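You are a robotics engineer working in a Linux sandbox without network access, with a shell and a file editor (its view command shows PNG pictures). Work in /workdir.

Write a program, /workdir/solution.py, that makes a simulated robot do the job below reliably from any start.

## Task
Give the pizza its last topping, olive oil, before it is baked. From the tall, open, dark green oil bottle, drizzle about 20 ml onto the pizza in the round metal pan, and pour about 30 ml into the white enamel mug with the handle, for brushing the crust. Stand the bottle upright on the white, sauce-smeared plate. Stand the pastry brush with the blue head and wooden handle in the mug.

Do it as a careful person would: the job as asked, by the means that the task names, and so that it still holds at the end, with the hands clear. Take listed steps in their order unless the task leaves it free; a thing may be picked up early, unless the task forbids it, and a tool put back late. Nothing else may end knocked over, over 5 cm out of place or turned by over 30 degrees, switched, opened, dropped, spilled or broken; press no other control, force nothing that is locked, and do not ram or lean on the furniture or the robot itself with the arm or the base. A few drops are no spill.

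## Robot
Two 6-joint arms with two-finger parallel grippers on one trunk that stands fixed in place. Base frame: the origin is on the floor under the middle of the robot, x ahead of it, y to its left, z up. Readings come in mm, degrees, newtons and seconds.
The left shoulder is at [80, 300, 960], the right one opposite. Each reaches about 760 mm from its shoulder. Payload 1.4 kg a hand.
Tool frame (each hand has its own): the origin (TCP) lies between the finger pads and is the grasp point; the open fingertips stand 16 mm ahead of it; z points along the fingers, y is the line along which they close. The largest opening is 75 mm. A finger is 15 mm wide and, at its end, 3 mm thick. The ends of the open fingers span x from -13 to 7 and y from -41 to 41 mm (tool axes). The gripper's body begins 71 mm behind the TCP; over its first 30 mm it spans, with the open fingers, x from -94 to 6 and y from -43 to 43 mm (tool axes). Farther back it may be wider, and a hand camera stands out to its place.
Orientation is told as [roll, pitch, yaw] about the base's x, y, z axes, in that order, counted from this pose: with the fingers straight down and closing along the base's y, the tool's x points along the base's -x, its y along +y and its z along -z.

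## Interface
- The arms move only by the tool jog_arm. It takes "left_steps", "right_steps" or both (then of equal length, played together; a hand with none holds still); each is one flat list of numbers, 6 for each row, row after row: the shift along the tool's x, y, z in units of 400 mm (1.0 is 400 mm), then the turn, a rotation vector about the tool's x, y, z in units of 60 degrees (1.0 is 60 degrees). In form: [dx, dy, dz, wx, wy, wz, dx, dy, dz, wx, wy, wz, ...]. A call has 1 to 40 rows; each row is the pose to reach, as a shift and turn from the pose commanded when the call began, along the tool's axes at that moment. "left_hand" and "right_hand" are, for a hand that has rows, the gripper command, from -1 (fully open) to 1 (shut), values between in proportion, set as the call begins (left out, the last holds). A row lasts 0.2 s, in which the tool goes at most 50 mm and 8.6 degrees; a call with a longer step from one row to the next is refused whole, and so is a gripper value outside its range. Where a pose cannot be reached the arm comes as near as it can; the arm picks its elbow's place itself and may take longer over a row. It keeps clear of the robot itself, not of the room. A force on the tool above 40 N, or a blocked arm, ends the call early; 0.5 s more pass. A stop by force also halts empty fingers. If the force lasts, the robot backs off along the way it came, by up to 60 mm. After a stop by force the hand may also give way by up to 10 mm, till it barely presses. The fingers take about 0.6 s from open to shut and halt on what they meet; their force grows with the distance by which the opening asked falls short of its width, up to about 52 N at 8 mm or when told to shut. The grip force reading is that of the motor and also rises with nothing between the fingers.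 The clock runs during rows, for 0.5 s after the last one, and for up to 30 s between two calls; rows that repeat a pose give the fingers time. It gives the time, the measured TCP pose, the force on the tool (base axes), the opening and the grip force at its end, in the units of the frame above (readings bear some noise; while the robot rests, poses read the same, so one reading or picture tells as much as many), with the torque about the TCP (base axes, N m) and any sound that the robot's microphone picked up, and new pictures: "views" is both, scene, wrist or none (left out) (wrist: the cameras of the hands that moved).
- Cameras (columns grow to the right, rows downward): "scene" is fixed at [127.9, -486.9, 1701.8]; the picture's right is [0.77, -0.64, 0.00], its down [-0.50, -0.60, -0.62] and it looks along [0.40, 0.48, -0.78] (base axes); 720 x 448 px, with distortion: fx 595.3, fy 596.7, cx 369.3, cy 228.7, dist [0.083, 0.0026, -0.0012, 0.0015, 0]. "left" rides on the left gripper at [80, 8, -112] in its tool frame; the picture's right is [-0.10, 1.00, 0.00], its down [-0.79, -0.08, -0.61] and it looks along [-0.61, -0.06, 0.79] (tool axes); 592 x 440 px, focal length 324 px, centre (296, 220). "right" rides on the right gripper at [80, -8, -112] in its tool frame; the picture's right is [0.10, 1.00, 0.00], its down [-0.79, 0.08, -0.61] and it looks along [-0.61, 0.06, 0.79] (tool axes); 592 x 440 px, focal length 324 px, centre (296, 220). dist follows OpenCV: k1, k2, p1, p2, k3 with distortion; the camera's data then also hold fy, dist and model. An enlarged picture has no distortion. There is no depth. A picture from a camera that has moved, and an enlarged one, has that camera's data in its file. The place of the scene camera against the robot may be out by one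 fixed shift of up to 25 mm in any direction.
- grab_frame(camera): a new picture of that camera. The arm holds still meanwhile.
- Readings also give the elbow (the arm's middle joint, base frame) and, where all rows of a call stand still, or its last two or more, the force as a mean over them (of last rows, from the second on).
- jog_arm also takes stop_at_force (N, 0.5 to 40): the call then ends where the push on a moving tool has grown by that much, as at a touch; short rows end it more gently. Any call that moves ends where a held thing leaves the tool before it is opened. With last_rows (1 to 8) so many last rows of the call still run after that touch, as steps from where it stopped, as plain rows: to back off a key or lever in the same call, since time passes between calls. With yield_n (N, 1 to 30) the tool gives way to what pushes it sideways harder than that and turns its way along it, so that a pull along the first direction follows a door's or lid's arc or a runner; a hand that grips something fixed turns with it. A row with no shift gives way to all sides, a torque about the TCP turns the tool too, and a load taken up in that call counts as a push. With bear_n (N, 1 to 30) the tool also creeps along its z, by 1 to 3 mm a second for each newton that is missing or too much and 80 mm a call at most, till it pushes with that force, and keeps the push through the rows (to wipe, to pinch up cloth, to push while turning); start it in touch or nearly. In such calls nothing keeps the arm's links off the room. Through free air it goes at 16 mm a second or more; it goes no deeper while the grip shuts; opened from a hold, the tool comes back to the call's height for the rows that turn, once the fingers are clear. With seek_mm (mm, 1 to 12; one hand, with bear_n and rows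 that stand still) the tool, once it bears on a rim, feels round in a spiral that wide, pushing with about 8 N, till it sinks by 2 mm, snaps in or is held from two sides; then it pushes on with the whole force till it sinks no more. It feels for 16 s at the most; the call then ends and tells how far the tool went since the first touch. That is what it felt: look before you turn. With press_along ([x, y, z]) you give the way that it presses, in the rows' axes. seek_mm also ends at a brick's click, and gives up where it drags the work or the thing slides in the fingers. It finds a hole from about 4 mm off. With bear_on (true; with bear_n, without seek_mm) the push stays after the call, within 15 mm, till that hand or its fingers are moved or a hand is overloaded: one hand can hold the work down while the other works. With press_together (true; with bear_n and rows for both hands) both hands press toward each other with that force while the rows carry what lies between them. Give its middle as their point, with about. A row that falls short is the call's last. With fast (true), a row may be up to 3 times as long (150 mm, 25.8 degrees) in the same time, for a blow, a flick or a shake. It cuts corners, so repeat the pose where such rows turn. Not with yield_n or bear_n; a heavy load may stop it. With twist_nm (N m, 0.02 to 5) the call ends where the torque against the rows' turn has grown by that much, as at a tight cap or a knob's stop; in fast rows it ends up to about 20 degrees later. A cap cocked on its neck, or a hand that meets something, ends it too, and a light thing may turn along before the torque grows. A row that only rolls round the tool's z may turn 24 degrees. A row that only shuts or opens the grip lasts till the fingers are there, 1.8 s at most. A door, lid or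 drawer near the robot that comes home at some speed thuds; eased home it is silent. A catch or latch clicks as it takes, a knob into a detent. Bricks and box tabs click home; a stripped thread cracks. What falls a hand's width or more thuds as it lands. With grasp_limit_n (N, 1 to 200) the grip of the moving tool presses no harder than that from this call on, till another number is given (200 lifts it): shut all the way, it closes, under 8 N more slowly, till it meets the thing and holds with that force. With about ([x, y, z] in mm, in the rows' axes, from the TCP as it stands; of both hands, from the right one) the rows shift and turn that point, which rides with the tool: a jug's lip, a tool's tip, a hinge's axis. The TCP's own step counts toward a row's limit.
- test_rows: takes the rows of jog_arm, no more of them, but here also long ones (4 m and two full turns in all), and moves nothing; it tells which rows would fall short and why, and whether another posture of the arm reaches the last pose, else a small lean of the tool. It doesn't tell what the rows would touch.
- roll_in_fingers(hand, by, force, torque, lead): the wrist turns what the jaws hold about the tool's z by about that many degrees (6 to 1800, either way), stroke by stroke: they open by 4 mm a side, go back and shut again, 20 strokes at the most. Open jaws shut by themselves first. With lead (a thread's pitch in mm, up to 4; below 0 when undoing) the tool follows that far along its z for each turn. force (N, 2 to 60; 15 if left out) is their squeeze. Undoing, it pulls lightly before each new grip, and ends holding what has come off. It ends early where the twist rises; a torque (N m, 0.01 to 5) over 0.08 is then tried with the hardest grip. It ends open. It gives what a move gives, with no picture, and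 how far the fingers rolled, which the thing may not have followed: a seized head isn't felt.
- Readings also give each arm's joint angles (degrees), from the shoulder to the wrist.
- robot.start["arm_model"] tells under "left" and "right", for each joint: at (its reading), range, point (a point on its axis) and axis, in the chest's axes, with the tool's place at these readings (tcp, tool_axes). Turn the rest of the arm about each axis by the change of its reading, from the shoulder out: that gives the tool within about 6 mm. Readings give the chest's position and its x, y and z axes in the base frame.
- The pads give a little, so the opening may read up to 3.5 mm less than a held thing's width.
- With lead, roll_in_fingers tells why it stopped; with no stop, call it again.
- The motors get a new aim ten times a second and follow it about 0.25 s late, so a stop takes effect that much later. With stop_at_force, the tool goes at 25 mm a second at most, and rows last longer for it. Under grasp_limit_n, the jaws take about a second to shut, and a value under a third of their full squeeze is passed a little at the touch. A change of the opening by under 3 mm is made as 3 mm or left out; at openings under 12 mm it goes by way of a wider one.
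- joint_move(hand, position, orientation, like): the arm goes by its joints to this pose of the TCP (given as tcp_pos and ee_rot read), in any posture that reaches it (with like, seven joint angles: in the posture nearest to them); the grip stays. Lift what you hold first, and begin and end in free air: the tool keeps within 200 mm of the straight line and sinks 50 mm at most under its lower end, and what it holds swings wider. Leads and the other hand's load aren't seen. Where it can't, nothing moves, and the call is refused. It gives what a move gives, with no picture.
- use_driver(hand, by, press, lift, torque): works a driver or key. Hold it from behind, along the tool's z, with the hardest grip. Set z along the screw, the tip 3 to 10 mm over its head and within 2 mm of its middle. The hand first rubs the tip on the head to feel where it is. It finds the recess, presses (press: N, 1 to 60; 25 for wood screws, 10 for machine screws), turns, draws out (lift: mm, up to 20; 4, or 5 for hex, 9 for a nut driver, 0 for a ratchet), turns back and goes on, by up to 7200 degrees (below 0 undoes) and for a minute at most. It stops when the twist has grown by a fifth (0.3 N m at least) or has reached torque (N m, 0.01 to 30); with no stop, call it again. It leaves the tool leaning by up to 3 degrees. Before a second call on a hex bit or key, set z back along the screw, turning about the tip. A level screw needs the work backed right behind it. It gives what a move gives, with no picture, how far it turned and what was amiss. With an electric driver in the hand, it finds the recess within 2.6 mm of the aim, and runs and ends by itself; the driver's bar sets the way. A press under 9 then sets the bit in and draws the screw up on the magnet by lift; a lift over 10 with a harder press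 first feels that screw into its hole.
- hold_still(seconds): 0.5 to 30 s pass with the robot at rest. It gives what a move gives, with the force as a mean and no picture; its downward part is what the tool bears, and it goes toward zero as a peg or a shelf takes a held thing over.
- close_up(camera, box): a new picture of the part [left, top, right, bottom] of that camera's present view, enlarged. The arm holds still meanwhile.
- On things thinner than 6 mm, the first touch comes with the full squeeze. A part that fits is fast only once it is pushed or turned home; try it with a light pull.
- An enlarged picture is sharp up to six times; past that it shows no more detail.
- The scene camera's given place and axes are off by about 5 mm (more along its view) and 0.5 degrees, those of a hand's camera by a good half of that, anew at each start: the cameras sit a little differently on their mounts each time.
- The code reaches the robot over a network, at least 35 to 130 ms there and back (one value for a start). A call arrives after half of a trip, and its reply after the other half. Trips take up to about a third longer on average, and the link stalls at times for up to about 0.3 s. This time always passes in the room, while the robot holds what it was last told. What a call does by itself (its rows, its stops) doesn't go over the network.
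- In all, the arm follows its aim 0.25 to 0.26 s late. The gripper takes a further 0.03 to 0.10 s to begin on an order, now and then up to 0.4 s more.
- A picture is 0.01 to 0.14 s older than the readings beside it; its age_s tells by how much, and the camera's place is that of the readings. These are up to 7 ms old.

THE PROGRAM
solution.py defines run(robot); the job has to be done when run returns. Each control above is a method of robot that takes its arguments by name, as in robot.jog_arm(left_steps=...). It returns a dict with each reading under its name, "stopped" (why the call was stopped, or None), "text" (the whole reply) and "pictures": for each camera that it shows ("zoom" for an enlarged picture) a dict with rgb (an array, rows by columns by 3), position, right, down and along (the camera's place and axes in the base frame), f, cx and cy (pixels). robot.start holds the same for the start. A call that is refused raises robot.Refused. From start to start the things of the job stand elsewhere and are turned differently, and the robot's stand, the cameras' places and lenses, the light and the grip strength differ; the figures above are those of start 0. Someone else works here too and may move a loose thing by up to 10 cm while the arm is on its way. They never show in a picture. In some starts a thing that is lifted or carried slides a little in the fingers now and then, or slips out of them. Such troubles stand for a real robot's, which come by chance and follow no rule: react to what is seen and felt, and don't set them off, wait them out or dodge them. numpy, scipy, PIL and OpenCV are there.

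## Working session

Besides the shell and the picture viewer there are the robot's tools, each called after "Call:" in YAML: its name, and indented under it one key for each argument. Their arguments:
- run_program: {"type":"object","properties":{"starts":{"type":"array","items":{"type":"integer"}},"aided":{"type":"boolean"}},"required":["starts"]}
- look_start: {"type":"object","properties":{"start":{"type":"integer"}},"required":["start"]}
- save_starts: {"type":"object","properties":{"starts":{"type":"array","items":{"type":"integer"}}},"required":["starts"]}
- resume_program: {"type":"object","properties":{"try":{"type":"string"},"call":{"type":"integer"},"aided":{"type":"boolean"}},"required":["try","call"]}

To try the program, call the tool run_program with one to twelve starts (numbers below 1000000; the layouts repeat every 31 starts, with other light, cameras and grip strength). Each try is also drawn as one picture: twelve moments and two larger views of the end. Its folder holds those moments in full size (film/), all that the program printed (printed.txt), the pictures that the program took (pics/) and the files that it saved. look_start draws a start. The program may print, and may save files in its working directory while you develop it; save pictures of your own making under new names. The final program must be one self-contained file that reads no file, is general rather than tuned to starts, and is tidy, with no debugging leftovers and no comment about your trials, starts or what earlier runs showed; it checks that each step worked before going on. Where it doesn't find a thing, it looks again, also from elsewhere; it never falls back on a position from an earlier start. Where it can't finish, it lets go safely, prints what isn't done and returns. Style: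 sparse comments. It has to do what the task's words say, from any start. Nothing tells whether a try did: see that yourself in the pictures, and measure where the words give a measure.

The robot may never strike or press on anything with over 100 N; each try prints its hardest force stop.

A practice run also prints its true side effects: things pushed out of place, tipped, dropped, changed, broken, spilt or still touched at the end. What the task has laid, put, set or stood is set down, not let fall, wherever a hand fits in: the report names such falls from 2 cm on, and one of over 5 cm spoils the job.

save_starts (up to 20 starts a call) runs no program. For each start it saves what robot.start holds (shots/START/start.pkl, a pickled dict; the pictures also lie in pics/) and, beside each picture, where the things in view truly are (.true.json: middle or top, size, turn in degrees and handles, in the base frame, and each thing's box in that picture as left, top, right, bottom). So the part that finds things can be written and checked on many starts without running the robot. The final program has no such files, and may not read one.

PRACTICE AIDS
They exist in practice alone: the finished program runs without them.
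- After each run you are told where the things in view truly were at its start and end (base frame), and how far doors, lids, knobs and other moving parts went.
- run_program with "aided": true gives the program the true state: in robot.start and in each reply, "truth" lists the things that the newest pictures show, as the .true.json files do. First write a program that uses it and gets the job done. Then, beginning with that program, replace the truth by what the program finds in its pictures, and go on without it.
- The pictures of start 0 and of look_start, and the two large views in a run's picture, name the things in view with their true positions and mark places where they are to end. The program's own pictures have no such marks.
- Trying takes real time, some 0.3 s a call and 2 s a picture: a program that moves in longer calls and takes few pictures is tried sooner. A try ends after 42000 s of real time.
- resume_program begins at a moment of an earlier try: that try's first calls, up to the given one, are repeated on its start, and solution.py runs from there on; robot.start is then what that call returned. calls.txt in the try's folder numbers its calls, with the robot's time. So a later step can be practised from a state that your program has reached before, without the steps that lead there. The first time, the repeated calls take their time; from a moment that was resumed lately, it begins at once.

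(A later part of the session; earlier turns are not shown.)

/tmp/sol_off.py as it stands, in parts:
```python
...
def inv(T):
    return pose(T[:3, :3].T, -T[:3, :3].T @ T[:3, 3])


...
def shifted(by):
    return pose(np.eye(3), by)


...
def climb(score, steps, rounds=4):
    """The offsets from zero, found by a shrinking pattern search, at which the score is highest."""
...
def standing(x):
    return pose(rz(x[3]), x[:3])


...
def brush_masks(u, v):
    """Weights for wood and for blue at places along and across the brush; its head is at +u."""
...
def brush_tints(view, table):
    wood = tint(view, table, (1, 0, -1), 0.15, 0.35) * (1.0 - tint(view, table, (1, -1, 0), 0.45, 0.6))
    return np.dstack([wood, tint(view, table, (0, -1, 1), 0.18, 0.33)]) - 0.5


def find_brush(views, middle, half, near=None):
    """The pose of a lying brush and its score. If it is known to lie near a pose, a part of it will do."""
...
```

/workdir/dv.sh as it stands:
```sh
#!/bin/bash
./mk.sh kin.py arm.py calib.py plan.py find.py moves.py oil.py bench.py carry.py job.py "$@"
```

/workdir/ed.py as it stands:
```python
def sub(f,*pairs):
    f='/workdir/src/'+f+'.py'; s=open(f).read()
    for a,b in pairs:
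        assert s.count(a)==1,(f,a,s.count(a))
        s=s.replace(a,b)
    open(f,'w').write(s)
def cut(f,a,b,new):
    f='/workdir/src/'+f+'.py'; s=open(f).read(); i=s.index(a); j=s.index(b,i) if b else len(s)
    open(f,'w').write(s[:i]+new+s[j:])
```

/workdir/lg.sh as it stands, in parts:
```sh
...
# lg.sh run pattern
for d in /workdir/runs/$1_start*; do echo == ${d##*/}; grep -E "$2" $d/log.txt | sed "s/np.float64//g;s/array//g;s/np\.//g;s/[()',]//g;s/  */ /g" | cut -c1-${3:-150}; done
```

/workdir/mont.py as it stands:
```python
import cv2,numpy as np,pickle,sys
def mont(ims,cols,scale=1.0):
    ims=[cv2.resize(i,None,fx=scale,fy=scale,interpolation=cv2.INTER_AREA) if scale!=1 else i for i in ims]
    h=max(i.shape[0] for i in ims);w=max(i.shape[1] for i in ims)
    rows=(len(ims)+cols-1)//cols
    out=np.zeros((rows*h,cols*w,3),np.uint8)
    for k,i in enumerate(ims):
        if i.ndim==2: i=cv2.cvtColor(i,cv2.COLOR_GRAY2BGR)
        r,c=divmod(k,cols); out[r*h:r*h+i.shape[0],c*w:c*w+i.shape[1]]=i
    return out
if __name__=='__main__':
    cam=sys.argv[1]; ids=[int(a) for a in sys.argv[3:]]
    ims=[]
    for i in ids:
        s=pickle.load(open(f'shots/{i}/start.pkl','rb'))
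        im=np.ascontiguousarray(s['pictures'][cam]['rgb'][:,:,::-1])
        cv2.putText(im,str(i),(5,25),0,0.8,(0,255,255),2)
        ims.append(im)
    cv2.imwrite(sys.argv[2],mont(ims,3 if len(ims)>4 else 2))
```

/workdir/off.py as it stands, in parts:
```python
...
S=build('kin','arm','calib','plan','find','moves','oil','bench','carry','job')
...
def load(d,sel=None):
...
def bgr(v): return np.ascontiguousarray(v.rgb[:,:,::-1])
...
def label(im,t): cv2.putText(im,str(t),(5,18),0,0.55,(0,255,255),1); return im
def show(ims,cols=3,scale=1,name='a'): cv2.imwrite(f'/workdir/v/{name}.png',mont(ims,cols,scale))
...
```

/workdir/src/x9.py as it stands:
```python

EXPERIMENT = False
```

View /workdir/runs/015_start26/film.png

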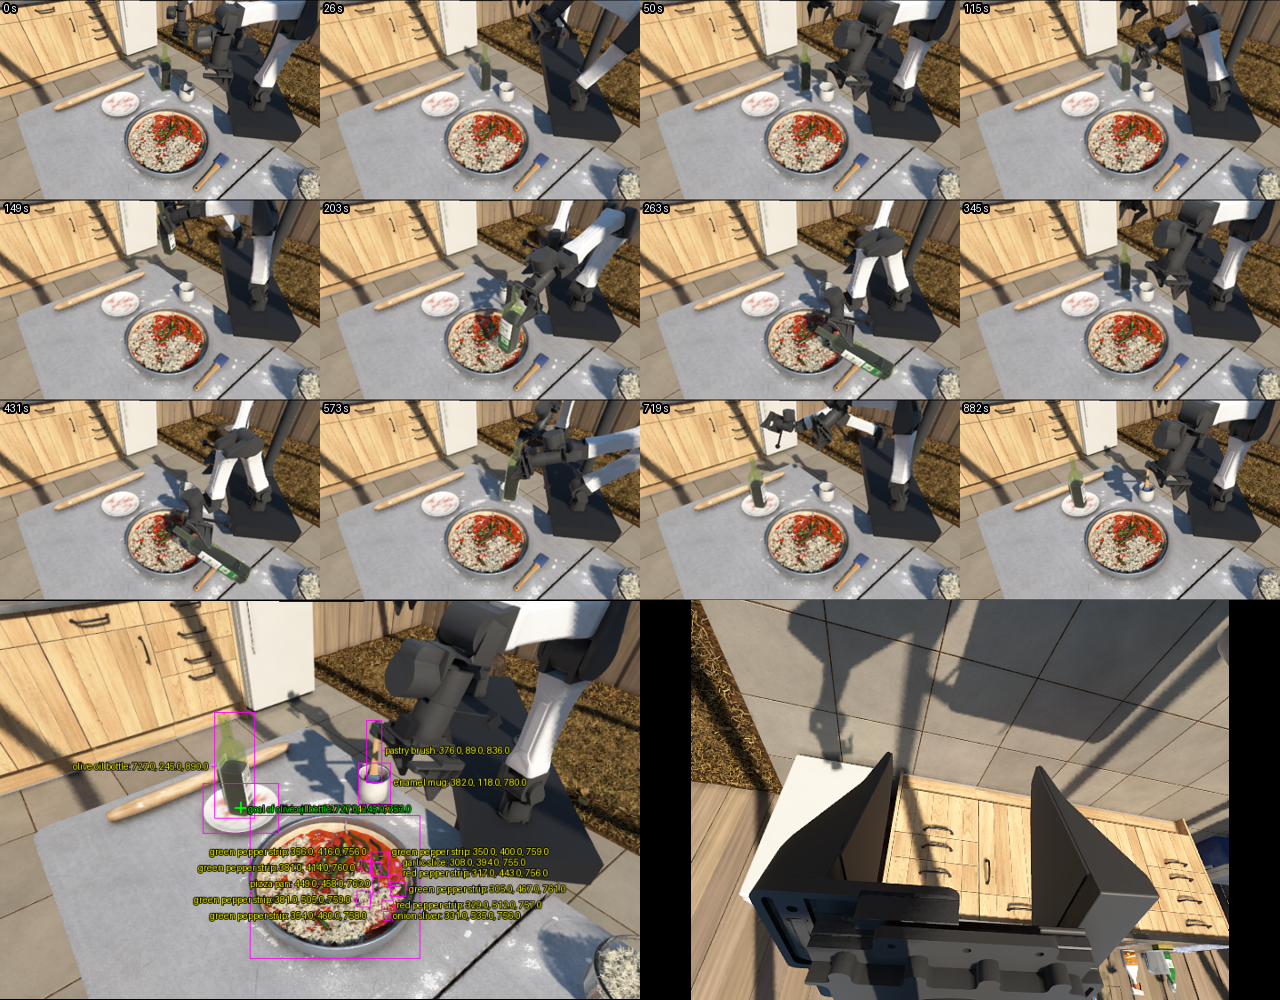

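```bash
cd /workdir; grep -E "^find_brush" runs/015_start26/log.txt | sed "s/np.float64//g;s/array//g;s/np\.//g;s/[()',]//g;s/  */ /g" | tr '\n' ';'; cat > t61.py <<'E'
from off import *
rec,A,V=load('runs/015_start26'); ims=[]
for n in (90,91,94):
    v=V[n]; m=(S.brush_tints(v,740.)+.5)*(.4+.6*v.free[...,None]); ims+=[label(bgr(v),v.by),np.uint8(np.dstack([m[...,1],m[...,0],m[...,0]])*255)]
    print([t for t in v.truth if 'brush' in t['name']])
show(ims[::2]+ims[1::2],3,.7)
E
python t61.py
```

```text
find_brush [ 255.8 583.2 744.5 -126. ] 0.57 n18 c40 cpu2.6;find_brush [ 257.1 596.3 744.5 -128.5] 0.92 n88 c278 cpu0.1;find_brush [ 259.6 596.7 744.5 -129. ] 0.62 n89 c280 cpu0.1;find_brush [ 248.2 582.4 744.5 -127.3] 0.84 n90 c297 cpu0.3;find_brush [ 251.2 587.4 744.5 -127.8] 0.93 n91 c299 cpu0.1;find_brush [ 267.4 605.2 744.5 -127.8] 0.55 n92 c301 cpu0.1;find_brush [ 252.2 585.6 744.5 -127.8] 0.88 n93 c304 cpu0.1;find_brush [ 251.6 587.7 744.5 -127.8] 0.93 n94 c306 cpu0.1;find_brush [ 267.8 606.4 744.5 -127.8] 0.54 n95 c312 cpu0.1;find_brush [ 249.5 580.6 744.5 -127.3] 0.83 n96 c315 cpu0.3;find_brush [ 251.1 587.1 744.5 -127.5] 0.93 n97 c317 cpu0.1;find_brush [ 253.9 586.7 744.5 -127.5] 0.63 n98 c319 cpu0.1;[{'name': 'pastry brush', 'centre': [252.0, 576.0, 746.0], 'size': [206.0, 36.0, 11.0], 'yaw': -128.0, 'tilt': 0, 'foot_top_z': [740.0, 751.0], 'handles': [[276.0, 606.0, 745.0]]}]
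[{'name': 'pastry brush', 'centre': [252.0, 576.0, 746.0], 'size': [206.0, 36.0, 11.0], 'yaw': -128.0, 'tilt': 0, 'foot_top_z': [740.0, 751.0], 'handles': [[276.0, 606.0, 745.0]]}]
[{'name': 'pastry brush', 'centre': [252.0, 576.0, 746.0], 'size': [206.0, 36.0, 11.0], 'yaw': -128.0, 'tilt': 0, 'foot_top_z': [740.0, 751.0], 'handles': [[276.0, 606.0, 745.0]]}]
```

View /workdir/v/a.png

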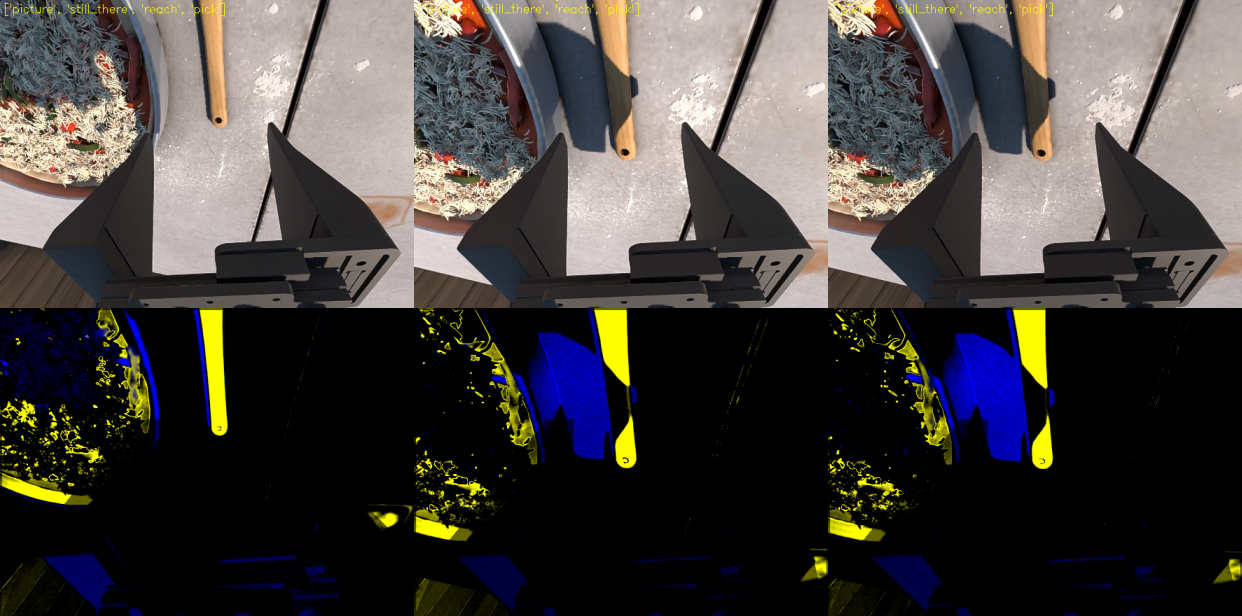

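```bash
cd /workdir; cat > t62.py <<'E'
from off import *
for d in sorted(glob.glob('runs/01[45]_start*')+glob.glob('runs/01[7-9]_start*')):
    rec,A,V=load(d,lambda k,e:'still_there' in e['by'] and e['hand']=='left' and 'pick' in e['by'] or 'reach' in e['by'] and 'still_there' in e['by']); out=[]
    for v in V:
        if v is None or not v.truth: continue
        t=[t for t in v.truth if 'brush' in t['name']]
        if not t or np.linalg.norm(v.T[:3,3]-t[0]['centre'])>330 or v.T[2,2]>-.5: continue
        K=S.standing([*t[0]['centre'],t[0]['yaw']])
        F,s=S.find_brush([v],np.r_[K[:2,3],740.],12.,K); e=(S.inv(K)@F)[:2,3]
        K2=K@S.shifted([0,40,0]); s2=S.find_brush([v],np.r_[K2[:2,3],740.],12.,K2)[1]
        K3=K@S.shifted([40,0,0]); F3,s3=S.find_brush([v],np.r_[K3[:2,3],740.],12.,K3)
        out.append('%d:%.0f,%.0f %.2f|%.2f|%.0f'%(v.n,*e,s,s2,(S.inv(K)@F3)[0,3]))
    print(d[5:],'  '.join(out))
E
python t62.py; python - <<'E'
from ed import sub,cut
cut('find',"    masks_at = lambda C","def brush_score",'''
    def agreement(x):
        masks = np.dstack(brush_masks(*((xy - moved(x)[:2, 3]) @ moved(x)[:2, :2]).transpose(2, 0, 1)))
        return (image * masks).sum() / max(0.5 * abs(masks)[seen].sum(), 1.7 if near is None else 0.6)

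    x, score = climb(agreement, [3.0, 2.0, 2.0])
    return moved(x), score


''')
E
echo; python t62.py
```

```text
014_start0 
014_start19 52:12,-7 0.89|0.17|12  53:9,-6 0.83|0.37|10  54:-21,-4 0.76|0.08|7  55:-19,-3 0.70|0.35|7
014_start20 57:-6,7 0.64|0.64|-5  58:-2,7 0.85|0.38|-2
014_start24 
014_start26 
014_start5 50:-2,10 0.91|0.91|-2  51:-3,10 0.89|0.89|-3  53:0,12 0.91|0.91|0  54:-1,13 0.89|0.89|-1  56:-0,13 0.92|0.92|-0  57:-2,13 0.89|0.89|-2  59:-2,13 0.92|0.92|-2  60:-4,13 0.89|0.89|-4  61:17,9 0.87|0.87|17  62:20,8 0.82|0.22|20  64:11,9 0.87|0.04|11  65:7,10 0.82|0.82|7  67:-15,-22 0.75|0.49|-17  68:15,8 0.89|0.19|15  69:15,5 0.91|0.90|15  70:18,5 0.90|0.89|18  72:16,6 0.92|0.92|16  73:18,6 0.90|0.89|18  75:6,8 0.93|0.93|6  76:5,8 0.86|0.86|5  78:15,8 0.92|0.92|14  79:17,9 0.90|0.04|17  81:14,8 0.92|0.03|14  82:16,9 0.91|0.91|16  85:3,11 0.85|0.86|3  91:2,11 0.83|0.84|2  93:4,9 0.92|0.92|5  94:3,10 0.84|0.84|3  96:5,9 0.92|0.92|5  99:2,8 0.89|0.89|2  100:0,9 0.87|0.86|1  102:0,10 0.88|0.88|0  106:-1,12 0.84|0.84|-0
015_start0 72:0,17 0.92|0.92|0  73:-2,19 0.81|0.81|-3
015_start2 65:-6,8 0.52|0.52|-6  67:-6,8 0.52|0.52|-6  69:-6,8 0.52|0.52|-6  71:-6,8 0.52|0.52|-6  73:-6,8 0.52|0.52|-6  75:-7,8 0.52|0.52|-7  77:-6,8 0.52|0.52|-5  79:-8,7 0.52|0.52|-8  81:-6,8 0.52|0.52|-6  83:-6,8 0.52|0.52|-6  85:-6,8 0.52|0.52|-6  87:-6,8 0.52|0.52|-6  89:-6,9 0.52|0.52|-6  91:-6,8 0.52|0.52|-6  93:-8,7 0.52|0.52|-8  95:-6,8 0.52|0.52|-6  97:-6,9 0.52|0.52|-6  99:-6,8 0.52|0.52|-7  101:-6,8 0.52|0.52|-7  103:-6,8 0.52|0.52|-6  105:-6,8 0.52|0.52|-6  107:-8,7 0.53|0.53|-8  109:-6,8 0.52|0.52|-6  111:-6,8 0.52|0.52|-5  113:-6,8 0.52|0.52|-6  115:-6,9 0.52|0.52|-6  117:-6,8 0.52|0.52|-6  119:-6,8 0.52|0.52|-6  121:-7,7 0.53|0.53|-7  123:-8,7 0.52|0.52|-7  125:-7,7 0.52|0.52|-7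  127:-7,7 0.52|0.52|-7  129:-7,7 0.52|0.52|-7  131:-8,7 0.52|0.52|-8  133:-8,7 0.52|0.52|-8  135:-8,7 0.52|0.52|-8  137:-6,8 0.52|0.52|-6  139:-6,8 0.52|0.52|-5  141:-6,8 0.52|0.52|-6  143:-6,8 0.52|0.52|-6  145:-6,8 0.52|0.52|-6  147:-6,8 0.52|0.52|-6  149:-8,7 0.52|0.52|-8  151:-7,7 0.52|0.52|-7  153:-7,7 0.52|0.52|-8  155:-7,7 0.52|0.52|-7  157:-7,7 0.52|0.52|-7  159:-8,7 0.52|0.52|-8  161:-8,7 0.52|0.52|-8
015_start20 76:-6,7 0.64|0.64|-6  77:-1,7 0.86|0.38|-2  79:-5,5 0.60|0.45|-5  80:-1,5 0.87|0.38|-1
015_start24 
015_start26 87:-7,-8 0.91|0.31|-7  88:-8,-6 0.62|0.05|61  90:-8,-8 0.92|0.37|-7  91:-8,-6 0.60|0.25|67  92:-7,-6 0.87|0.33|-9  93:-8,-7 0.93|0.00|-8  94:-8,-6 0.59|0.26|65  96:-7,-8 0.92|0.38|-7  97:-8,-6 0.62|0.26|66
015_start5 74:-4,10 0.90|0.90|-4  75:-4,12 0.88|0.88|-4  76:13,7 0.86|0.86|14  77:8,8 0.80|0.38|9

014_start0 
014_start19 52:13,-7 0.89|0.18|13  53:12,-6 0.84|0.41|11  54:10,-4 0.93|0.08|10  55:10,-4 0.84|0.19|9
014_start20 57:-6,7 0.64|0.64|26  58:0,7 0.87|0.38|21
014_start24 
014_start26 
014_start5 50:-1,10 0.92|0.92|40  51:-2,10 0.90|0.90|-2  53:1,12 0.92|0.92|35  54:0,13 0.90|0.90|-0  56:0,13 0.92|0.92|34  57:-1,13 0.89|0.89|46  59:-1,13 0.92|0.92|33  60:-3,13 0.90|0.90|44  61:17,9 0.87|0.87|17  62:20,8 0.82|0.35|20  64:11,9 0.87|0.04|11  65:15,10 0.88|0.88|15  67:-16,-22 0.75|0.50|-17  68:15,8 0.89|0.22|15  69:15,5 0.91|0.90|15  70:18,5 0.90|0.89|18  72:15,6 0.92|0.92|15  73:18,6 0.90|0.89|18  75:7,8 0.94|0.94|34  76:6,8 0.87|0.87|29  78:14,8 0.92|0.92|14  79:16,9 0.90|0.04|16  81:14,8 0.92|0.03|14  82:16,9 0.91|0.91|15  85:4,11 0.86|0.86|29  91:3,10 0.84|0.84|28  93:6,9 0.92|0.92|36  94:4,10 0.85|0.85|28  96:6,9 0.93|0.93|36  99:3,8 0.90|0.90|26  100:1,9 0.87|0.87|25  102:1,10 0.88|0.88|39  106:0,12 0.84|0.84|25
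015_start0 72:2,17 0.93|0.93|19  73:1,19 0.84|0.84|18
015_start2 65:-6,8 0.52|0.52|76  67:-6,8 0.52|0.52|85  69:-6,8 0.52|0.52|80  71:-6,8 0.52|0.52|79  73:-6,8 0.52|0.52|74  75:-7,8 0.52|0.52|80  77:-6,8 0.52|0.52|79  79:-8,7 0.52|0.52|-8  81:-6,8 0.52|0.52|-6  83:-6,8 0.52|0.52|-6  85:-6,8 0.52|0.52|-6  87:-6,8 0.52|0.52|-6  89:-6,9 0.52|0.52|-6  91:-6,8 0.52|0.52|-6  93:-8,7 0.52|0.52|-8  95:-6,8 0.52|0.52|-6  97:-6,9 0.52|0.52|-6  99:-6,8 0.52|0.52|80  101:-6,8 0.52|0.52|-7  103:-6,8 0.52|0.52|84  105:-6,8 0.52|0.52|-6  107:-8,7 0.53|0.53|-8  109:-6,8 0.52|0.52|-6  111:-6,8 0.52|0.52|-5  113:-6,8 0.52|0.52|80  115:-6,9 0.52|0.52|-6  117:-6,8 0.52|0.52|-6  119:-6,8 0.52|0.52|-6  121:-7,7 0.53|0.53|-7  123:-8,7 0.52|0.52|-7  125:-7,7 0.52|0.52|-8  127:-7,7 0.52|0.52|-8  129:-7,7 0.52|0.52|-8  131:-8,7 0.52|0.52|-8  133:-8,7 0.52|0.52|-8  135:-8,7 0.52|0.52|-8  137:-6,8 0.52|0.52|-6  139:-6,8 0.52|0.52|-6  141:-6,8 0.52|0.52|-6  143:-6,8 0.52|0.52|-6  145:-6,8 0.52|0.52|-6  147:-6,8 0.52|0.52|-6  149:-8,7 0.52|0.52|-8  151:-7,7 0.52|0.52|-7  153:-7,7 0.52|0.52|-8  155:-7,7 0.52|0.52|-7  157:-7,7 0.52|0.52|-7  159:-8,7 0.52|0.52|-8  161:-8,7 0.52|0.52|80
015_start20 76:-6,7 0.64|0.64|-6  77:1,7 0.87|0.38|19  79:-5,5 0.60|0.48|-5  80:1,5 0.89|0.38|19
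015_start24 
015_start26 87:-4,-8 0.93|0.33|-4  88:-6,-6 0.62|0.05|61  90:-5,-8 0.94|0.38|-5  91:-6,-6 0.61|0.25|67  92:-7,-6 0.87|0.33|-7  93:-5,-7 0.94|0.00|-5  94:-6,-6 0.60|0.26|65  96:-4,-8 0.93|0.39|-4  97:-6,-6 0.63|0.26|66
015_start5 74:-2,10 0.90|0.90|38  75:-4,12 0.88|0.88|43  76:13,7 0.86|0.86|14  77:16,8 0.85|0.38|16
```

```bash
cd /workdir; python - <<'E'
from ed import sub,cut
sub('find',("""    x, score = climb(agreement, [3.0, 2.0, 2.0])
    return moved(x), score
""","""    start = max(np.outer(np.arange(-48.0, 49.0, 6.0), [1, 0, 0]), key=lambda x: agreement(x) - 0.003 * abs(x[0]))
    x, score = climb(lambda x: agreement(start + x) - 0.002 * abs(x[0]), [3.0, 2.0, 2.0])
    return moved(start + x), score
"""))
E
sed -i "s/print(d\[5:\],'  '.join(out))/print(d[5:],'  '.join(out[:9]))/; s/if v is None or not v.truth: continue/if v is None or not v.truth or len(out)>8: continue/" t62.py; python t62.py
```

```text
014_start0 
014_start19 52:13,-7 0.89|0.17|13  53:11,-6 0.83|0.72|12  54:10,-4 0.93|0.08|26  55:10,-4 0.84|0.18|9
014_start20 57:-5,7 0.64|0.64|-4  58:0,7 0.87|0.37|29
014_start24 
014_start26 
014_start5 50:-2,10 0.91|0.91|-1  51:-2,10 0.90|0.89|-3  53:1,12 0.92|0.92|1  54:0,13 0.89|0.90|-0  56:0,13 0.92|0.92|0  57:-1,13 0.89|0.89|-1  59:-1,13 0.92|0.92|-1  60:-3,13 0.89|0.89|-3  61:16,9 0.87|0.85|17
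015_start0 72:2,17 0.93|0.93|46  73:2,19 0.84|0.84|38
015_start2 65:-7,8 0.51|0.51|-5  67:-8,8 0.51|0.52|-5  69:-8,8 0.52|0.52|-5  71:-7,8 0.51|0.52|-5  73:-8,8 0.51|0.52|-5  75:-8,8 0.52|0.52|-5  77:-7,8 0.51|0.52|-5  79:-10,7 0.51|0.52|-9  81:-8,8 0.51|0.52|-5
015_start20 76:-5,7 0.64|0.64|-4  77:0,7 0.87|0.36|29  79:-6,5 0.60|0.47|-2  80:1,5 0.88|0.38|33
015_start24 
015_start26 87:-4,-8 0.92|0.31|-3  88:-7,-6 0.62|0.03|54  90:-3,-8 0.93|0.37|13  91:-7,-6 0.60|0.25|55  92:-6,-6 0.87|0.32|-6  93:-3,-7 0.94|0.00|13  94:-7,-6 0.59|0.26|54  96:-4,-8 0.93|0.39|18  97:-6,-6 0.63|0.26|55
015_start5 74:-2,10 0.90|0.89|-3  75:-4,12 0.88|0.88|-3  76:13,7 0.86|0.83|14  77:16,8 0.85|0.37|16
```

```bash
cd /workdir; (timeout 280 python t27.py 1 1 24 16 > /tmp/a.txt 2>&1 & timeout 280 python t27.py 1 26 3 > /tmp/b.txt 2>&1; wait); cat /tmp/a.txt /tmp/b.txt | cut -c1-220; ./dv.sh dbg.py x9.py x8.py
```

```text
1 ok r135p20 p50,97,-90 p70,97,-90 p70,97,-90 p70,97,-90 p70,97,-90 m0,132,-82 m0,132,-82 m0,132,-82 m0,132,-82 m0,132,-82 l11p69 shift brush:True [-90.   0.] 30 l11p80 gap 47 sim 524 cpu 16
24 ok l135p23 p45,-108,90 p20,-108,90 p20,-108,90 p20,-108,90 p20,-108,90 m0,-80,60 m0,-80,60 m0,-80,60 m0,-80,60 m0,-80,60 l10p90 gap 25 sim 529 cpu 9
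16 ok r135p20 p50,94,-90 p50,94,-90 p50,94,-90 p50,94,-90 p50,94,-90 m0,134,-82 m0,134,-82 m0,134,-82 m0,134,-82 m0,134,-82 l10p60 shift brush:True [-120.    0.] 60 l11p80 gap 30 sim 529 cpu 13
26 ok l135p23 p45,-104,82 p45,-104,82 p45,-104,82 p45,-104,82 p45,-104,82 m0,-82,75 m0,-82,75 m0,-82,75 m0,-82,75 m0,-82,75 shift brush:False [0. 0.] 0 l11p80 gap 31 sim 619 cpu 38
3 ok r135p23 p25,107,-90 p25,107,-90 p25,107,-90 p50,107,-90 p25,107,-90 m0,143,-75 m0,143,-75 m0,143,-75 m0,143,-75 m0,143,-75 l12p72 gap 33 sim 487 cpu 8
1922 ../solution.py
```

Call:
run_program:
  starts: [55,33,34,35,37,38,39,40,41,42,47,60]
  aided: true

```text
start 55: the program ran to its end; ended at 688 s after 205 calls; force stops 0; side effects: none; picture: runs/017_start55/film.png
truly, at the start (base frame, mm): olive oil bottle middle [308.0, -178.0, 884.0], turned 102.0 degrees; pizza pan middle [641.0, 107.0, 763.0], turned 90.0 degrees; enamel mug middle [338.0, 185.0, 780.0], turned 63.0 degrees; side plate middle [553.0, -238.0, 750.0], turned 161.0 degrees; pastry brush middle [505.0, 421.0, 746.0], turned 78.0 degrees; mug top [331.0, 172.0, 744.0], turned 63.0 degrees; garlic slice middle [496.0, 161.0, 755.0], turned 90.0 degrees; red pepper strip middle [507.0, 142.0, 756.0], turned 90.0 degrees; rolling pin middle [700.0, -410.0, 761.0], turned 180.0 degrees; onion sliver middle [517.0, 1.0, 767.0], turned 90.0 degrees; red pepper strip middle [537.0, 189.0, 756.0], turned 90.0 degrees; green pepper strip middle [546.0, 215.0, 761.0], turned 90.0 degrees; green pepper strip middle [503.0, 96.0, 757.0], turned 90.0 degrees; green pepper strip middle [530.0, 136.0, 759.0], turned 90.0 degrees; red pepper strip middle [542.0, 163.0, 756.0], turned 90.0 degrees;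 red pepper strip middle [583.0, -20.0, 756.0], turned 90.0 degrees
truly, at the end (base frame, mm): olive oil bottle middle [550.0, -240.0, 890.0], turned 131.0 degrees; pizza pan middle [641.0, 107.0, 763.0], turned 90.0 degrees; enamel mug middle [338.0, 185.0, 780.0], turned 64.0 degrees; side plate middle [553.0, -238.0, 750.0], turned 161.0 degrees; pastry brush middle [326.0, 134.0, 826.0], turned 83.0 degrees; large glass bowl middle [390.0, 630.0, 779.0], turned 90.0 degrees; small glass bowl middle [610.0, 610.0, 764.0], turned 90.0 degrees
pan: 19.0 ml of oil
mug: 28.1 ml of oil
Done.

start 33: the program ran to its end; ended at 835 s after 280 calls; force stops 0; side effects: none; picture: runs/017_start33/film.png
truly, at the start (base frame, mm): olive oil bottle middle [477.0, -150.0, 884.0], turned 15.0 degrees; pizza pan middle [691.0, 107.0, 763.0], turned 90.0 degrees; enamel mug middle [432.0, 17.0, 780.0], turned 80.0 degrees; side plate middle [808.0, -238.0, 750.0], turned -99.0 degrees; pastry brush middle [509.0, 426.0, 746.0], turned 60.0 degrees; mug top [429.0, 2.0, 744.0], turned 80.0 degrees; onion sliver middle [567.0, 1.0, 767.0], turned 90.0 degrees; onion sliver middle [603.0, -6.0, 758.0], turned 89.0 degrees; rolling pin middle [750.0, -410.0, 761.0], turned 180.0 degrees; red pepper strip middle [633.0, -20.0, 756.0], turned 90.0 degrees; red pepper strip middle [604.0, 14.0, 756.0], turned 90.0 degrees; green pepper strip middle [553.0, 96.0, 757.0], turned 90.0 degrees; garlic slice middle [546.0, 161.0, 755.0], turned 90.0 degrees; red pepper strip middle [557.0, 142.0, 756.0], turned 90.0 degrees; green pepper strip middle [566.0, 52.0, 757.0], turned 90.0 degrees; onion sliver middle [633.0, 14.0, 758.0], turned 89.0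 degrees
truly, at the end (base frame, mm): olive oil bottle middle [789.0, -233.0, 890.0], turned 5.0 degrees; pizza pan middle [691.0, 107.0, 763.0], turned 90.0 degrees; enamel mug middle [432.0, 17.0, 780.0], turned 80.0 degrees; side plate middle [808.0, -238.0, 750.0], turned -99.0 degrees; pastry brush middle [459.0, 26.0, 826.0], turned -142.0 degrees; mug top [429.0, 3.0, 744.0], turned 80.0 degrees; large glass bowl middle [440.0, 630.0, 779.0], turned 90.0 degrees
pan: 23.5 ml of oil
mug: 27.5 ml of oil
Trouble: the left arm was halted: stopped in row 9 (left hand): the held thing left the tool; the commanded pose is now the measured one
Trouble: the left arm was halted: stopped in row 7 (left hand): the held thing left the tool; the commanded pose is now the measured one
Done.

start 34: the program ran to its end; ended at 769 s after 226 calls; force stops 0; side effects: none; picture: runs/017_start34/film.png
truly, at the start (base frame, mm): olive oil bottle middle [436.0, -146.0, 884.0], turned -81.0 degrees; pizza pan middle [691.0, 57.0, 763.0], turned 90.0 degrees; enamel mug middle [406.0, 132.0, 780.0], turned -35.0 degrees; side plate middle [678.0, -279.0, 750.0], turned 176.0 degrees; pastry brush middle [642.0, 408.0, 746.0], turned -8.0 degrees; mug top [394.0, 141.0, 744.0], turned -35.0 degrees; green pepper strip middle [566.0, 2.0, 757.0], turned 90.0 degrees; onion sliver middle [660.0, -46.0, 757.0], turned 87.0 degrees; green pepper strip middle [623.0, -4.0, 759.0], turned 90.0 degrees; green pepper strip middle [601.0, 16.0, 757.0], turned 90.0 degrees; green pepper strip middle [553.0, 46.0, 757.0], turned 90.0 degrees; red pepper strip middle [557.0, 92.0, 756.0], turned 90.0 degrees; rolling pin middle [750.0, -460.0, 761.0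], turned 180.0 degrees; red pepper strip middle [589.0, 43.0, 757.0], turned 90.0 degrees; red pepper strip middle [587.0, 139.0, 756.0], turned 90.0 degrees; green pepper strip middle [705.0, -50.0, 759.0], turned 90.0 degrees
truly, at the end (base frame, mm): olive oil bottle middle [675.0, -279.0, 890.0], turned -88.0 degrees; pizza pan middle [691.0, 57.0, 763.0], turned 90.0 degrees; enamel mug middle [406.0, 135.0, 780.0], turned -35.0 degrees; side plate middle [678.0, -279.0, 750.0], turned 176.0 degrees; pastry brush middle [416.0, 175.0, 826.0], turned -125.0 degrees; mug top [394.0, 144.0, 744.0], turned -35.0 degrees; large glass bowl middle [440.0, 580.0, 779.0], turned 90.0 degrees
pan: 19.9 ml of oil
mug: 29.9 ml of oil
Done.

start 35: the program did not end by itself; ended at 309 s after 119 calls; force stops 0; side effects: olive oil tipped; olive oil is still touched; picture: runs/017_start35/film.png
truly, at the start (base frame, mm): olive oil bottle middle [435.0, -247.0, 884.0], turned -53.0 degrees; pizza pan middle [691.0, 57.0, 763.0], turned 90.0 degrees; enamel mug middle [387.0, -24.0, 780.0], turned 146.0 degrees; side plate middle [654.0, -317.0, 750.0], turned -4.0 degrees; pastry brush middle [566.0, 395.0, 746.0], turned 150.0 degrees; mug top [399.0, -32.0, 744.0], turned 146.0 degrees; green pepper strip middle [553.0, 46.0, 757.0], turned 90.0 degrees; red pepper strip middle [557.0, 92.0, 756.0], turned 90.0 degrees; green pepper strip middle [580.0, 86.0, 759.0], turned 90.0 degrees; green pepper strip middle [566.0, 2.0, 757.0], turned 90.0 degrees; onion sliver middle [576.0, 18.0, 755.0], turned 90.0 degrees; red pepper strip middle [587.0, 139.0, 756.0], turned 90.0 degrees; red pepper strip middle [589.0, 43.0, 757.0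], turned 90.0 degrees; green pepper strip middle [596.0, 92.0, 756.0], turned 90.0 degrees; green pepper strip middle [596.0, 165.0, 761.0], turned 90.0 degrees
truly, at the end (base frame, mm): olive oil bottle middle [713.0, -78.0, 909.0], turned -95.0 degrees; pizza pan middle [691.0, 57.0, 763.0], turned 90.0 degrees; enamel mug middle [387.0, -24.0, 780.0], turned 146.0 degrees; side plate middle [654.0, -317.0, 750.0], turned -4.0 degrees; pastry brush middle [566.0, 395.0, 746.0], turned 150.0 degrees; mug top [399.0, -32.0, 744.0], turned 146.0 degrees; green pepper strip middle [705.0, -50.0, 759.0], turned 90.0 degrees; green pepper strip middle [731.0, -27.0, 759.0], turned 90.0 degrees; red pepper strip middle [665.0, -64.0, 756.0], turned 90.0 degrees; green pepper strip middle [760.0, -45.0, 758.0], turned 90.0 degrees; red pepper strip middle [689.0, -26.0, 756.0], turned 90.0 degrees; onion sliver middle [660.0, -46.0, 757.0], turned 87.0 degrees; onion sliver middle [751.0, -26.0, 758.0], turned 90.0 degrees; green pepper strip middle [672.0, -6.0, 762.0], turned 90.0 degrees; red pepper strip middle [673.0, -12.0, 760.0], turned 90.0 degrees; onion sliver middle [783.0, -64.0, 757.0], turned 90.0 degrees

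start 37: the simulator could not run this start; take another

start 38: the program ran to its end; ended at 685 s after 236 calls; force stops 0; side effects: none; picture: runs/017_start38/film.png
truly, at the start (base frame, mm): olive oil bottle middle [482.0, -229.0, 884.0], turned 107.0 degrees; pizza pan middle [691.0, 57.0, 763.0], turned 90.0 degrees; enamel mug middle [380.0, 41.0, 780.0], turned 117.0 degrees; side plate middle [648.0, -264.0, 750.0], turned -177.0 degrees; pastry brush middle [630.0, 351.0, 746.0], turned 164.0 degrees; green pepper strip middle [596.0, 165.0, 761.0], turned 90.0 degrees; red pepper strip middle [587.0, 139.0, 756.0], turned 90.0 degrees; red pepper strip middle [557.0, 92.0, 756.0], turned 90.0 degrees; red pepper strip middle [592.0, 113.0, 756.0], turned 90.0 degrees; green pepper strip middle [630.0, 156.0, 758.0], turned 90.0 degrees; red pepper strip middle [644.0, 179.0, 757.0], turned 90.0 degrees; large glass bowl middle [440.0, 580.0, 779.0], turned 90.0 degrees; green pepper strip middle [580.0, 86.0, 759.0], turned 90.0 degrees; onion sliver middle [663.0, 194.0, 756.0], turned 90.0 degrees; green pepper strip middle [626.0, 125.0, 758.0], turned 90.0 degrees; green pepper strip middle [596.0, 92.0, 756.0], turned 90.0 degrees
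truly, at the end (base frame, mm): olive oil bottle middle [648.0, -262.0, 890.0], turned 95.0 degrees; pizza pan middle [691.0, 57.0, 763.0], turned 90.0 degrees; enamel mug middle [380.0, 41.0, 780.0], turned 117.0 degrees; side plate middle [648.0, -264.0, 750.0], turned -177.0 degrees; pastry brush middle [364.0, -2.0, 826.0], turned 54.0 degrees; large glass bowl middle [440.0, 580.0, 779.0], turned 90.0 degrees; green pepper strip middle [436.0, 784.0, 784.0], turned 90.0 degrees; red pepper strip middle [428.0, 796.0, 787.0], turned 89.0 degrees
pan: 20.3 ml of oil
mug: 28.1 ml of oil
Done.

start 39: the program ran to its end; ended at 685 s after 200 calls; force stops 0; side effects: olive oil tipped; spilled 173 ml or g; something was spilt; picture: runs/017_start39/film.png
truly, at the start (base frame, mm): olive oil bottle middle [476.0, -310.0, 884.0], turned -122.0 degrees; pizza pan middle [741.0, 57.0, 763.0], turned 90.0 degrees; enamel mug middle [424.0, 147.0, 780.0], turned -176.0 degrees; side plate middle [835.0, -283.0, 750.0], turned 59.0 degrees; pastry brush middle [527.0, 341.0, 746.0], turned -154.0 degrees; mug top [439.0, 148.0, 744.0], turned -176.0 degrees; green pepper strip middle [603.0, 46.0, 757.0], turned 90.0 degrees
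truly, at the end (base frame, mm): olive oil bottle middle [130.0, -249.0, 31.0], turned 131.0 degrees; pizza pan middle [741.0, 57.0, 763.0], turned 90.0 degrees; enamel mug middle [424.0, 147.0, 780.0], turned -176.0 degrees; side plate middle [835.0, -283.0, 750.0], turned 59.0 degrees; pastry brush middle [527.0, 341.0, 746.0], turned -154.0 degrees; mug top [439.0, 148.0, 744.0], turned -176.0 degrees; large glass bowl middle [490.0, 580.0, 779.0], turned 90.0 degrees
Trouble: the right arm was halted: stopped in row 15 (right hand): the held thing left the tool; the commanded pose is now the measured one
Trouble: the right arm was halted: stopped in row 8 (right hand): the arm was blocked; the commanded pose is now the measured one
Trouble: lost sight of the bottle
Trouble: lost sight of the bottle
Trouble: lost sight of the bottle
Trouble: lost sight of the bottle
Trouble: lost sight of the bottle
Not done: drizzle oil onto the pizza; pour oil into the mug; stand the bottle on the plate; stand the brush in the mug

start 40: the program ran to its end; ended at 643 s after 215 calls; force stops 0; side effects: none; picture: runs/017_start40/film.png
truly, at the start (base frame, mm): olive oil bottle middle [385.0, -208.0, 884.0], turned 157.0 degrees; pizza pan middle [641.0, 57.0, 763.0], turned 90.0 degrees; enamel mug middle [375.0, 62.0, 780.0], turned -17.0 degrees; side plate middle [613.0, -258.0, 750.0], turned -95.0 degrees; pastry brush middle [541.0, 353.0, 746.0], turned 170.0 degrees; garlic slice middle [496.0, 111.0, 755.0], turned 90.0 degrees; green pepper strip middle [546.0, 165.0, 761.0], turned 90.0 degrees; red pepper strip middle [537.0, 139.0, 756.0], turned 90.0 degrees; large glass bowl middle [390.0, 580.0, 779.0], turned 90.0 degrees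; red pepper strip middle [507.0, 92.0, 756.0], turned 90.0 degrees; red pepper strip middle [542.0, 113.0, 756.0], turned 90.0 degrees; green pepper strip middle [530.0, 86.0, 759.0], turned 90.0 degrees; red pepper strip middle [594.0, 179.0, 757.0], turned 90.0 degrees; green pepper strip middle [546.0, 92.0, 756.0], turned 90.0 degrees; green pepper strip middle [503.0, 46.0, 757.0], turned 90.0 degrees; green pepper strip middle [576.0, 125.0, 758.0], turned 90.0 degrees
truly, at the end (base frame, mm): olive oil bottle middle [617.0, -262.0, 890.0], turned 96.0 degrees; pizza pan middle [641.0, 57.0, 763.0], turned 90.0 degrees; enamel mug middle [375.0, 62.0, 780.0], turned -17.0 degrees; side plate middle [613.0, -258.0, 750.0], turned -95.0 degrees; pastry brush middle [367.0, 29.0, 826.0], turned 100.0 degrees; large glass bowl middle [390.0, 580.0, 779.0], turned 90.0 degrees; small glass bowl middle [610.0, 560.0, 764.0], turned 90.0 degrees
pan: 19.0 ml of oil
mug: 27.7 ml of oil
Done.

start 41: the program did not end by itself; ended at 238 s after 100 calls; force stops 0; side effects: olive oil is still touched; picture: runs/017_start41/film.png
truly, at the start (base frame, mm): olive oil bottle middle [435.0, -207.0, 884.0], turned -127.0 degrees; pizza pan middle [641.0, 107.0, 763.0], turned 90.0 degrees; enamel mug middle [377.0, 12.0, 780.0], turned 170.0 degrees; side plate middle [638.0, -228.0, 750.0], turned -147.0 degrees; pastry brush middle [558.0, 400.0, 746.0], turned 119.0 degrees; garlic slice middle [496.0, 161.0, 755.0], turned 90.0 degrees; green pepper strip middle [503.0, 96.0, 757.0], turned 90.0 degrees; red pepper strip middle [507.0, 142.0, 756.0], turned 90.0 degrees; green pepper strip middle [530.0, 136.0, 759.0], turned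 90.0 degrees; green pepper strip middle [516.0, 52.0, 757.0], turned 90.0 degrees; red pepper strip middle [537.0, 189.0, 756.0], turned 90.0 degrees; onion sliver middle [526.0, 68.0, 755.0], turned 90.0 degrees; red pepper strip middle [542.0, 163.0, 756.0], turned 90.0 degrees; green pepper strip middle [546.0, 142.0, 756.0], turned 90.0 degrees; red pepper strip middle [539.0, 93.0, 757.0], turned 90.0 degrees; green pepper strip middle [546.0, 215.0, 761.0], turned 90.0 degrees
truly, at the end (base frame, mm): olive oil bottle middle [473.0, -216.0, 885.0], turned -128.0 degrees; pizza pan middle [641.0, 107.0, 763.0], turned 90.0 degrees; enamel mug middle [374.0, 15.0, 780.0], turned 173.0 degrees; side plate middle [638.0, -228.0, 750.0], turned -147.0 degrees; pastry brush middle [558.0, 400.0, 746.0], turned 119.0 degrees; red pepper strip middle [583.0, -20.0, 756.0], turned 90.0 degrees; red pepper strip middle [554.0, 14.0, 756.0], turned 90.0 degrees; red pepper strip middle [615.0, -14.0, 756.0], turned 90.0 degrees; onion sliver middle [583.0, 14.0, 758.0], turned 89.0 degrees; onion sliver middle [610.0, 4.0, 757.0], turned 87.0 degrees; red pepper strip middle [591.0, 17.0, 757.0], turned 91.0 degrees; green pepper strip middle [516.0, 52.0, 757.0], turned 90.0 degrees; onion sliver middle [603.0, 23.0, 755.0], turned 90.0 degrees; green pepper strip middle [573.0, 46.0, 759.0], turned 90.0 degrees; green pepper strip middle [655.0, 0.0, 759.0], turned 90.0 degrees; green pepper strip middle [566.0, 54.0, 762.0], turned 73.0 degrees

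start 42: the program did not end by itself; ended at 140 s after 61 calls; force stops 0; side effects: olive oil is still touched; picture: runs/017_start42/film.png
truly, at the start (base frame, mm): olive oil bottle middle [531.0, -195.0, 884.0], turned -7.0 degrees; pizza pan middle [691.0, 107.0, 763.0], turned 90.0 degrees; enamel mug middle [378.0, -3.0, 780.0], turned -164.0 degrees; side plate middle [703.0, -254.0, 750.0], turned -1.0 degrees; pastry brush middle [552.0, 435.0, 746.0], turned -154.0 degrees; green pepper strip middle [553.0, 96.0, 757.0], turned 90.0 degrees; red pepper strip middle [557.0, 142.0, 756.0], turned 90.0 degrees; green pepper strip middle [566.0, 52.0, 757.0], turned 90.0 degrees; onion sliver middle [567.0, 1.0, 767.0], turned 90.0 degrees; onion sliver middle [576.0, 68.0, 755.0], turned 90.0 degrees; green pepper strip middle [580.0, 136.0, 759.0], turned 90.0 degrees; red pepper strip middle [589.0, 93.0, 757.0], turned 90.0 degrees; green pepper strip middle [601.0, 66.0, 757.0], turned 90.0 degrees; green pepper strip middle [596.0, 142.0, 756.0], turned 90.0 degrees; red pepper strip middle [587.0, 189.0, 756.0], turned 90.0 degrees; green pepper strip middle [612.0, 123.0, 760.0], turned 90.0 degrees
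truly, at the end (base frame, mm): olive oil bottle middle [491.0, -6.0, 994.0], turned 65.0 degrees; pizza pan middle [691.0, 107.0, 763.0], turned 90.0 degrees; enamel mug middle [378.0, -3.0, 780.0], turned -164.0 degrees; side plate middle [703.0, -254.0, 750.0], turned -1.0 degrees; pastry brush middle [552.0, 435.0, 746.0], turned -154.0 degrees; onion sliver middle [567.0, 1.0, 767.0], turned 90.0 degrees; green pepper strip middle [566.0, 52.0, 757.0], turned 90.0 degrees; red pepper strip middle [604.0, 14.0, 756.0], turned 90.0 degrees; green pepper strip middle [553.0, 96.0, 757.0], turned 90.0 degrees; green pepper strip middle [601.0, 66.0, 757.0], turned 90.0 degrees; green pepper strip middle [616.0, 54.0, 762.0], turned 73.0 degrees; green pepper strip middle [623.0, 46.0, 759.0], turned 90.0 degrees; onion sliver middle [633.0, 14.0, 758.0], turned 89.0 degrees; red pepper strip middle [633.0, -20.0, 756.0], turned 90.0 degrees; red pepper strip middle [589.0, 93.0, 757.0], turned 90.0 degrees; red pepper strip middle [641.0, 17.0, 757.0], turned 91.0 degrees

start 47: the program did not end by itself; ended at 143 s after 66 calls; force stops 0; side effects: olive oil is still touched; picture: runs/017_start47/film.png
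truly, at the start (base frame, mm): olive oil bottle middle [484.0, -151.0, 884.0], turned 12.0 degrees; pizza pan middle [741.0, 57.0, 763.0], turned 90.0 degrees; enamel mug middle [453.0, 97.0, 780.0], turned 127.0 degrees; side plate middle [728.0, -279.0, 750.0], turned -113.0 degrees; pastry brush middle [675.0, 380.0, 746.0], turned -164.0 degrees; onion sliver middle [617.0, -49.0, 767.0], turned 90.0 degrees; red pepper strip middle [683.0, -70.0, 756.0], turned 90.0 degrees; red pepper strip middle [654.0, -36.0, 756.0], turned 90.0 degrees; green pepper strip middle [616.0, 2.0, 757.0], turned 90.0 degrees; onion sliver middle [683.0, -36.0, 758.0], turned 89.0 degrees; garlic slice middle [697.0, -43.0, 755.0], turned 90.0 degrees; red pepper strip middle [715.0, -64.0, 756.0], turned 90.0 degrees; red pepper strip middle [691.0, -33.0, 757.0], turned 91.0 degrees; green pepper strip middle [603.0, 46.0, 757.0], turned 90.0 degrees; onion sliver middle [710.0, -46.0, 757.0], turned 87.0 degrees; green pepper strip middle [673.0, -4.0, 759.0], turned 90.0 degrees
truly, at the end (base frame, mm): olive oil bottle middle [468.0, 5.0, 1000.0], turned 68.0 degrees; pizza pan middle [741.0, 57.0, 763.0], turned 90.0 degrees; enamel mug middle [453.0, 97.0, 780.0], turned 127.0 degrees; side plate middle [728.0, -279.0, 750.0], turned -113.0 degrees; pastry brush middle [675.0, 380.0, 746.0], turned -164.0 degrees; green pepper strip middle [603.0, 46.0, 757.0], turned 90.0 degrees; onion sliver middle [617.0, -49.0, 767.0], turned 90.0 degrees; green pepper strip middle [616.0, 2.0, 757.0], turned 90.0 degrees; red pepper strip middle [607.0, 92.0, 756.0], turned 90.0 degrees; red pepper strip middle [639.0, 43.0, 757.0], turned 90.0 degrees; green pepper strip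 middle [651.0, 16.0, 757.0], turned 90.0 degrees; green pepper strip middle [630.0, 86.0, 759.0], turned 90.0 degrees; red pepper strip middle [654.0, -36.0, 756.0], turned 90.0 degrees; green pepper strip middle [666.0, 4.0, 762.0], turned 73.0 degrees; green pepper strip middle [646.0, 92.0, 756.0], turned 90.0 degrees; green pepper strip middle [673.0, -4.0, 759.0], turned 90.0 degrees

start 60: the program ran to its end; ended at 824 s after 254 calls; force stops 0; side effects: none; picture: runs/017_start60/film.png
truly, at the start (base frame, mm): olive oil bottle middle [365.0, -254.0, 884.0], turned -7.0 degrees; pizza pan middle [641.0, 57.0, 763.0], turned 90.0 degrees; enamel mug middle [360.0, -64.0, 780.0], turned 70.0 degrees; side plate middle [698.0, -265.0, 750.0], turned 13.0 degrees; pastry brush middle [481.0, 371.0, 746.0], turned 102.0 degrees; mug top [355.0, -78.0, 744.0], turned 70.0 degrees; green pepper strip middle [503.0, 46.0, 757.0], turned 90.0 degrees; red pepper strip middle [507.0, 92.0, 756.0], turned 90.0 degrees; green pepper strip middle [530.0, 86.0, 759.0], turned 90.0 degrees; green pepper strip middle [516.0, 2.0, 757.0], turned 90.0 degrees; red pepper strip middle [537.0, 139.0, 756.0], turned 90.0 degrees; onion sliver middle [526.0, 18.0, 755.0], turned 90.0 degrees; red pepper strip middle [542.0, 113.0, 756.0], turned 90.0 degrees; green pepper strip middle [546.0, 92.0, 756.0], turned 90.0 degrees; red pepper strip middle [539.0, 43.0, 757.0], turned 90.0 degrees; green pepper strip middle [546.0, 165.0, 761.0], turned 90.0 degrees
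truly, at the end (base frame, mm): olive oil bottle middle [697.0, -266.0, 890.0], turned -87.0 degrees; pizza pan middle [641.0, 57.0, 763.0], turned 90.0 degrees; enamel mug middle [360.0, -64.0, 780.0], turned 70.0 degrees; side plate middle [698.0, -265.0, 750.0], turned 13.0 degrees; pastry brush middle [389.0, -59.0, 826.0], turned -150.0 degrees; large glass bowl middle [390.0, 580.0, 779.0], turned 90.0 degrees; green pepper strip middle [386.0, 784.0, 784.0], turned 90.0 degrees; green pepper strip middle [364.0, 784.0, 778.0], turned 90.0 degrees; red pepper strip middle [378.0, 796.0, 787.0], turned 89.0 degrees; green pepper strip middle [367.0, 810.0, 783.0], turned 89.0 degrees; small glass bowl middle [610.0, 560.0, 764.0], turned 90.0 degrees; red pepper strip middle [360.0, 823.0, 784.0], turned 89.0 degrees
pan: 20.3 ml of oil
mug: 27.3 ml of oil
Done.
```

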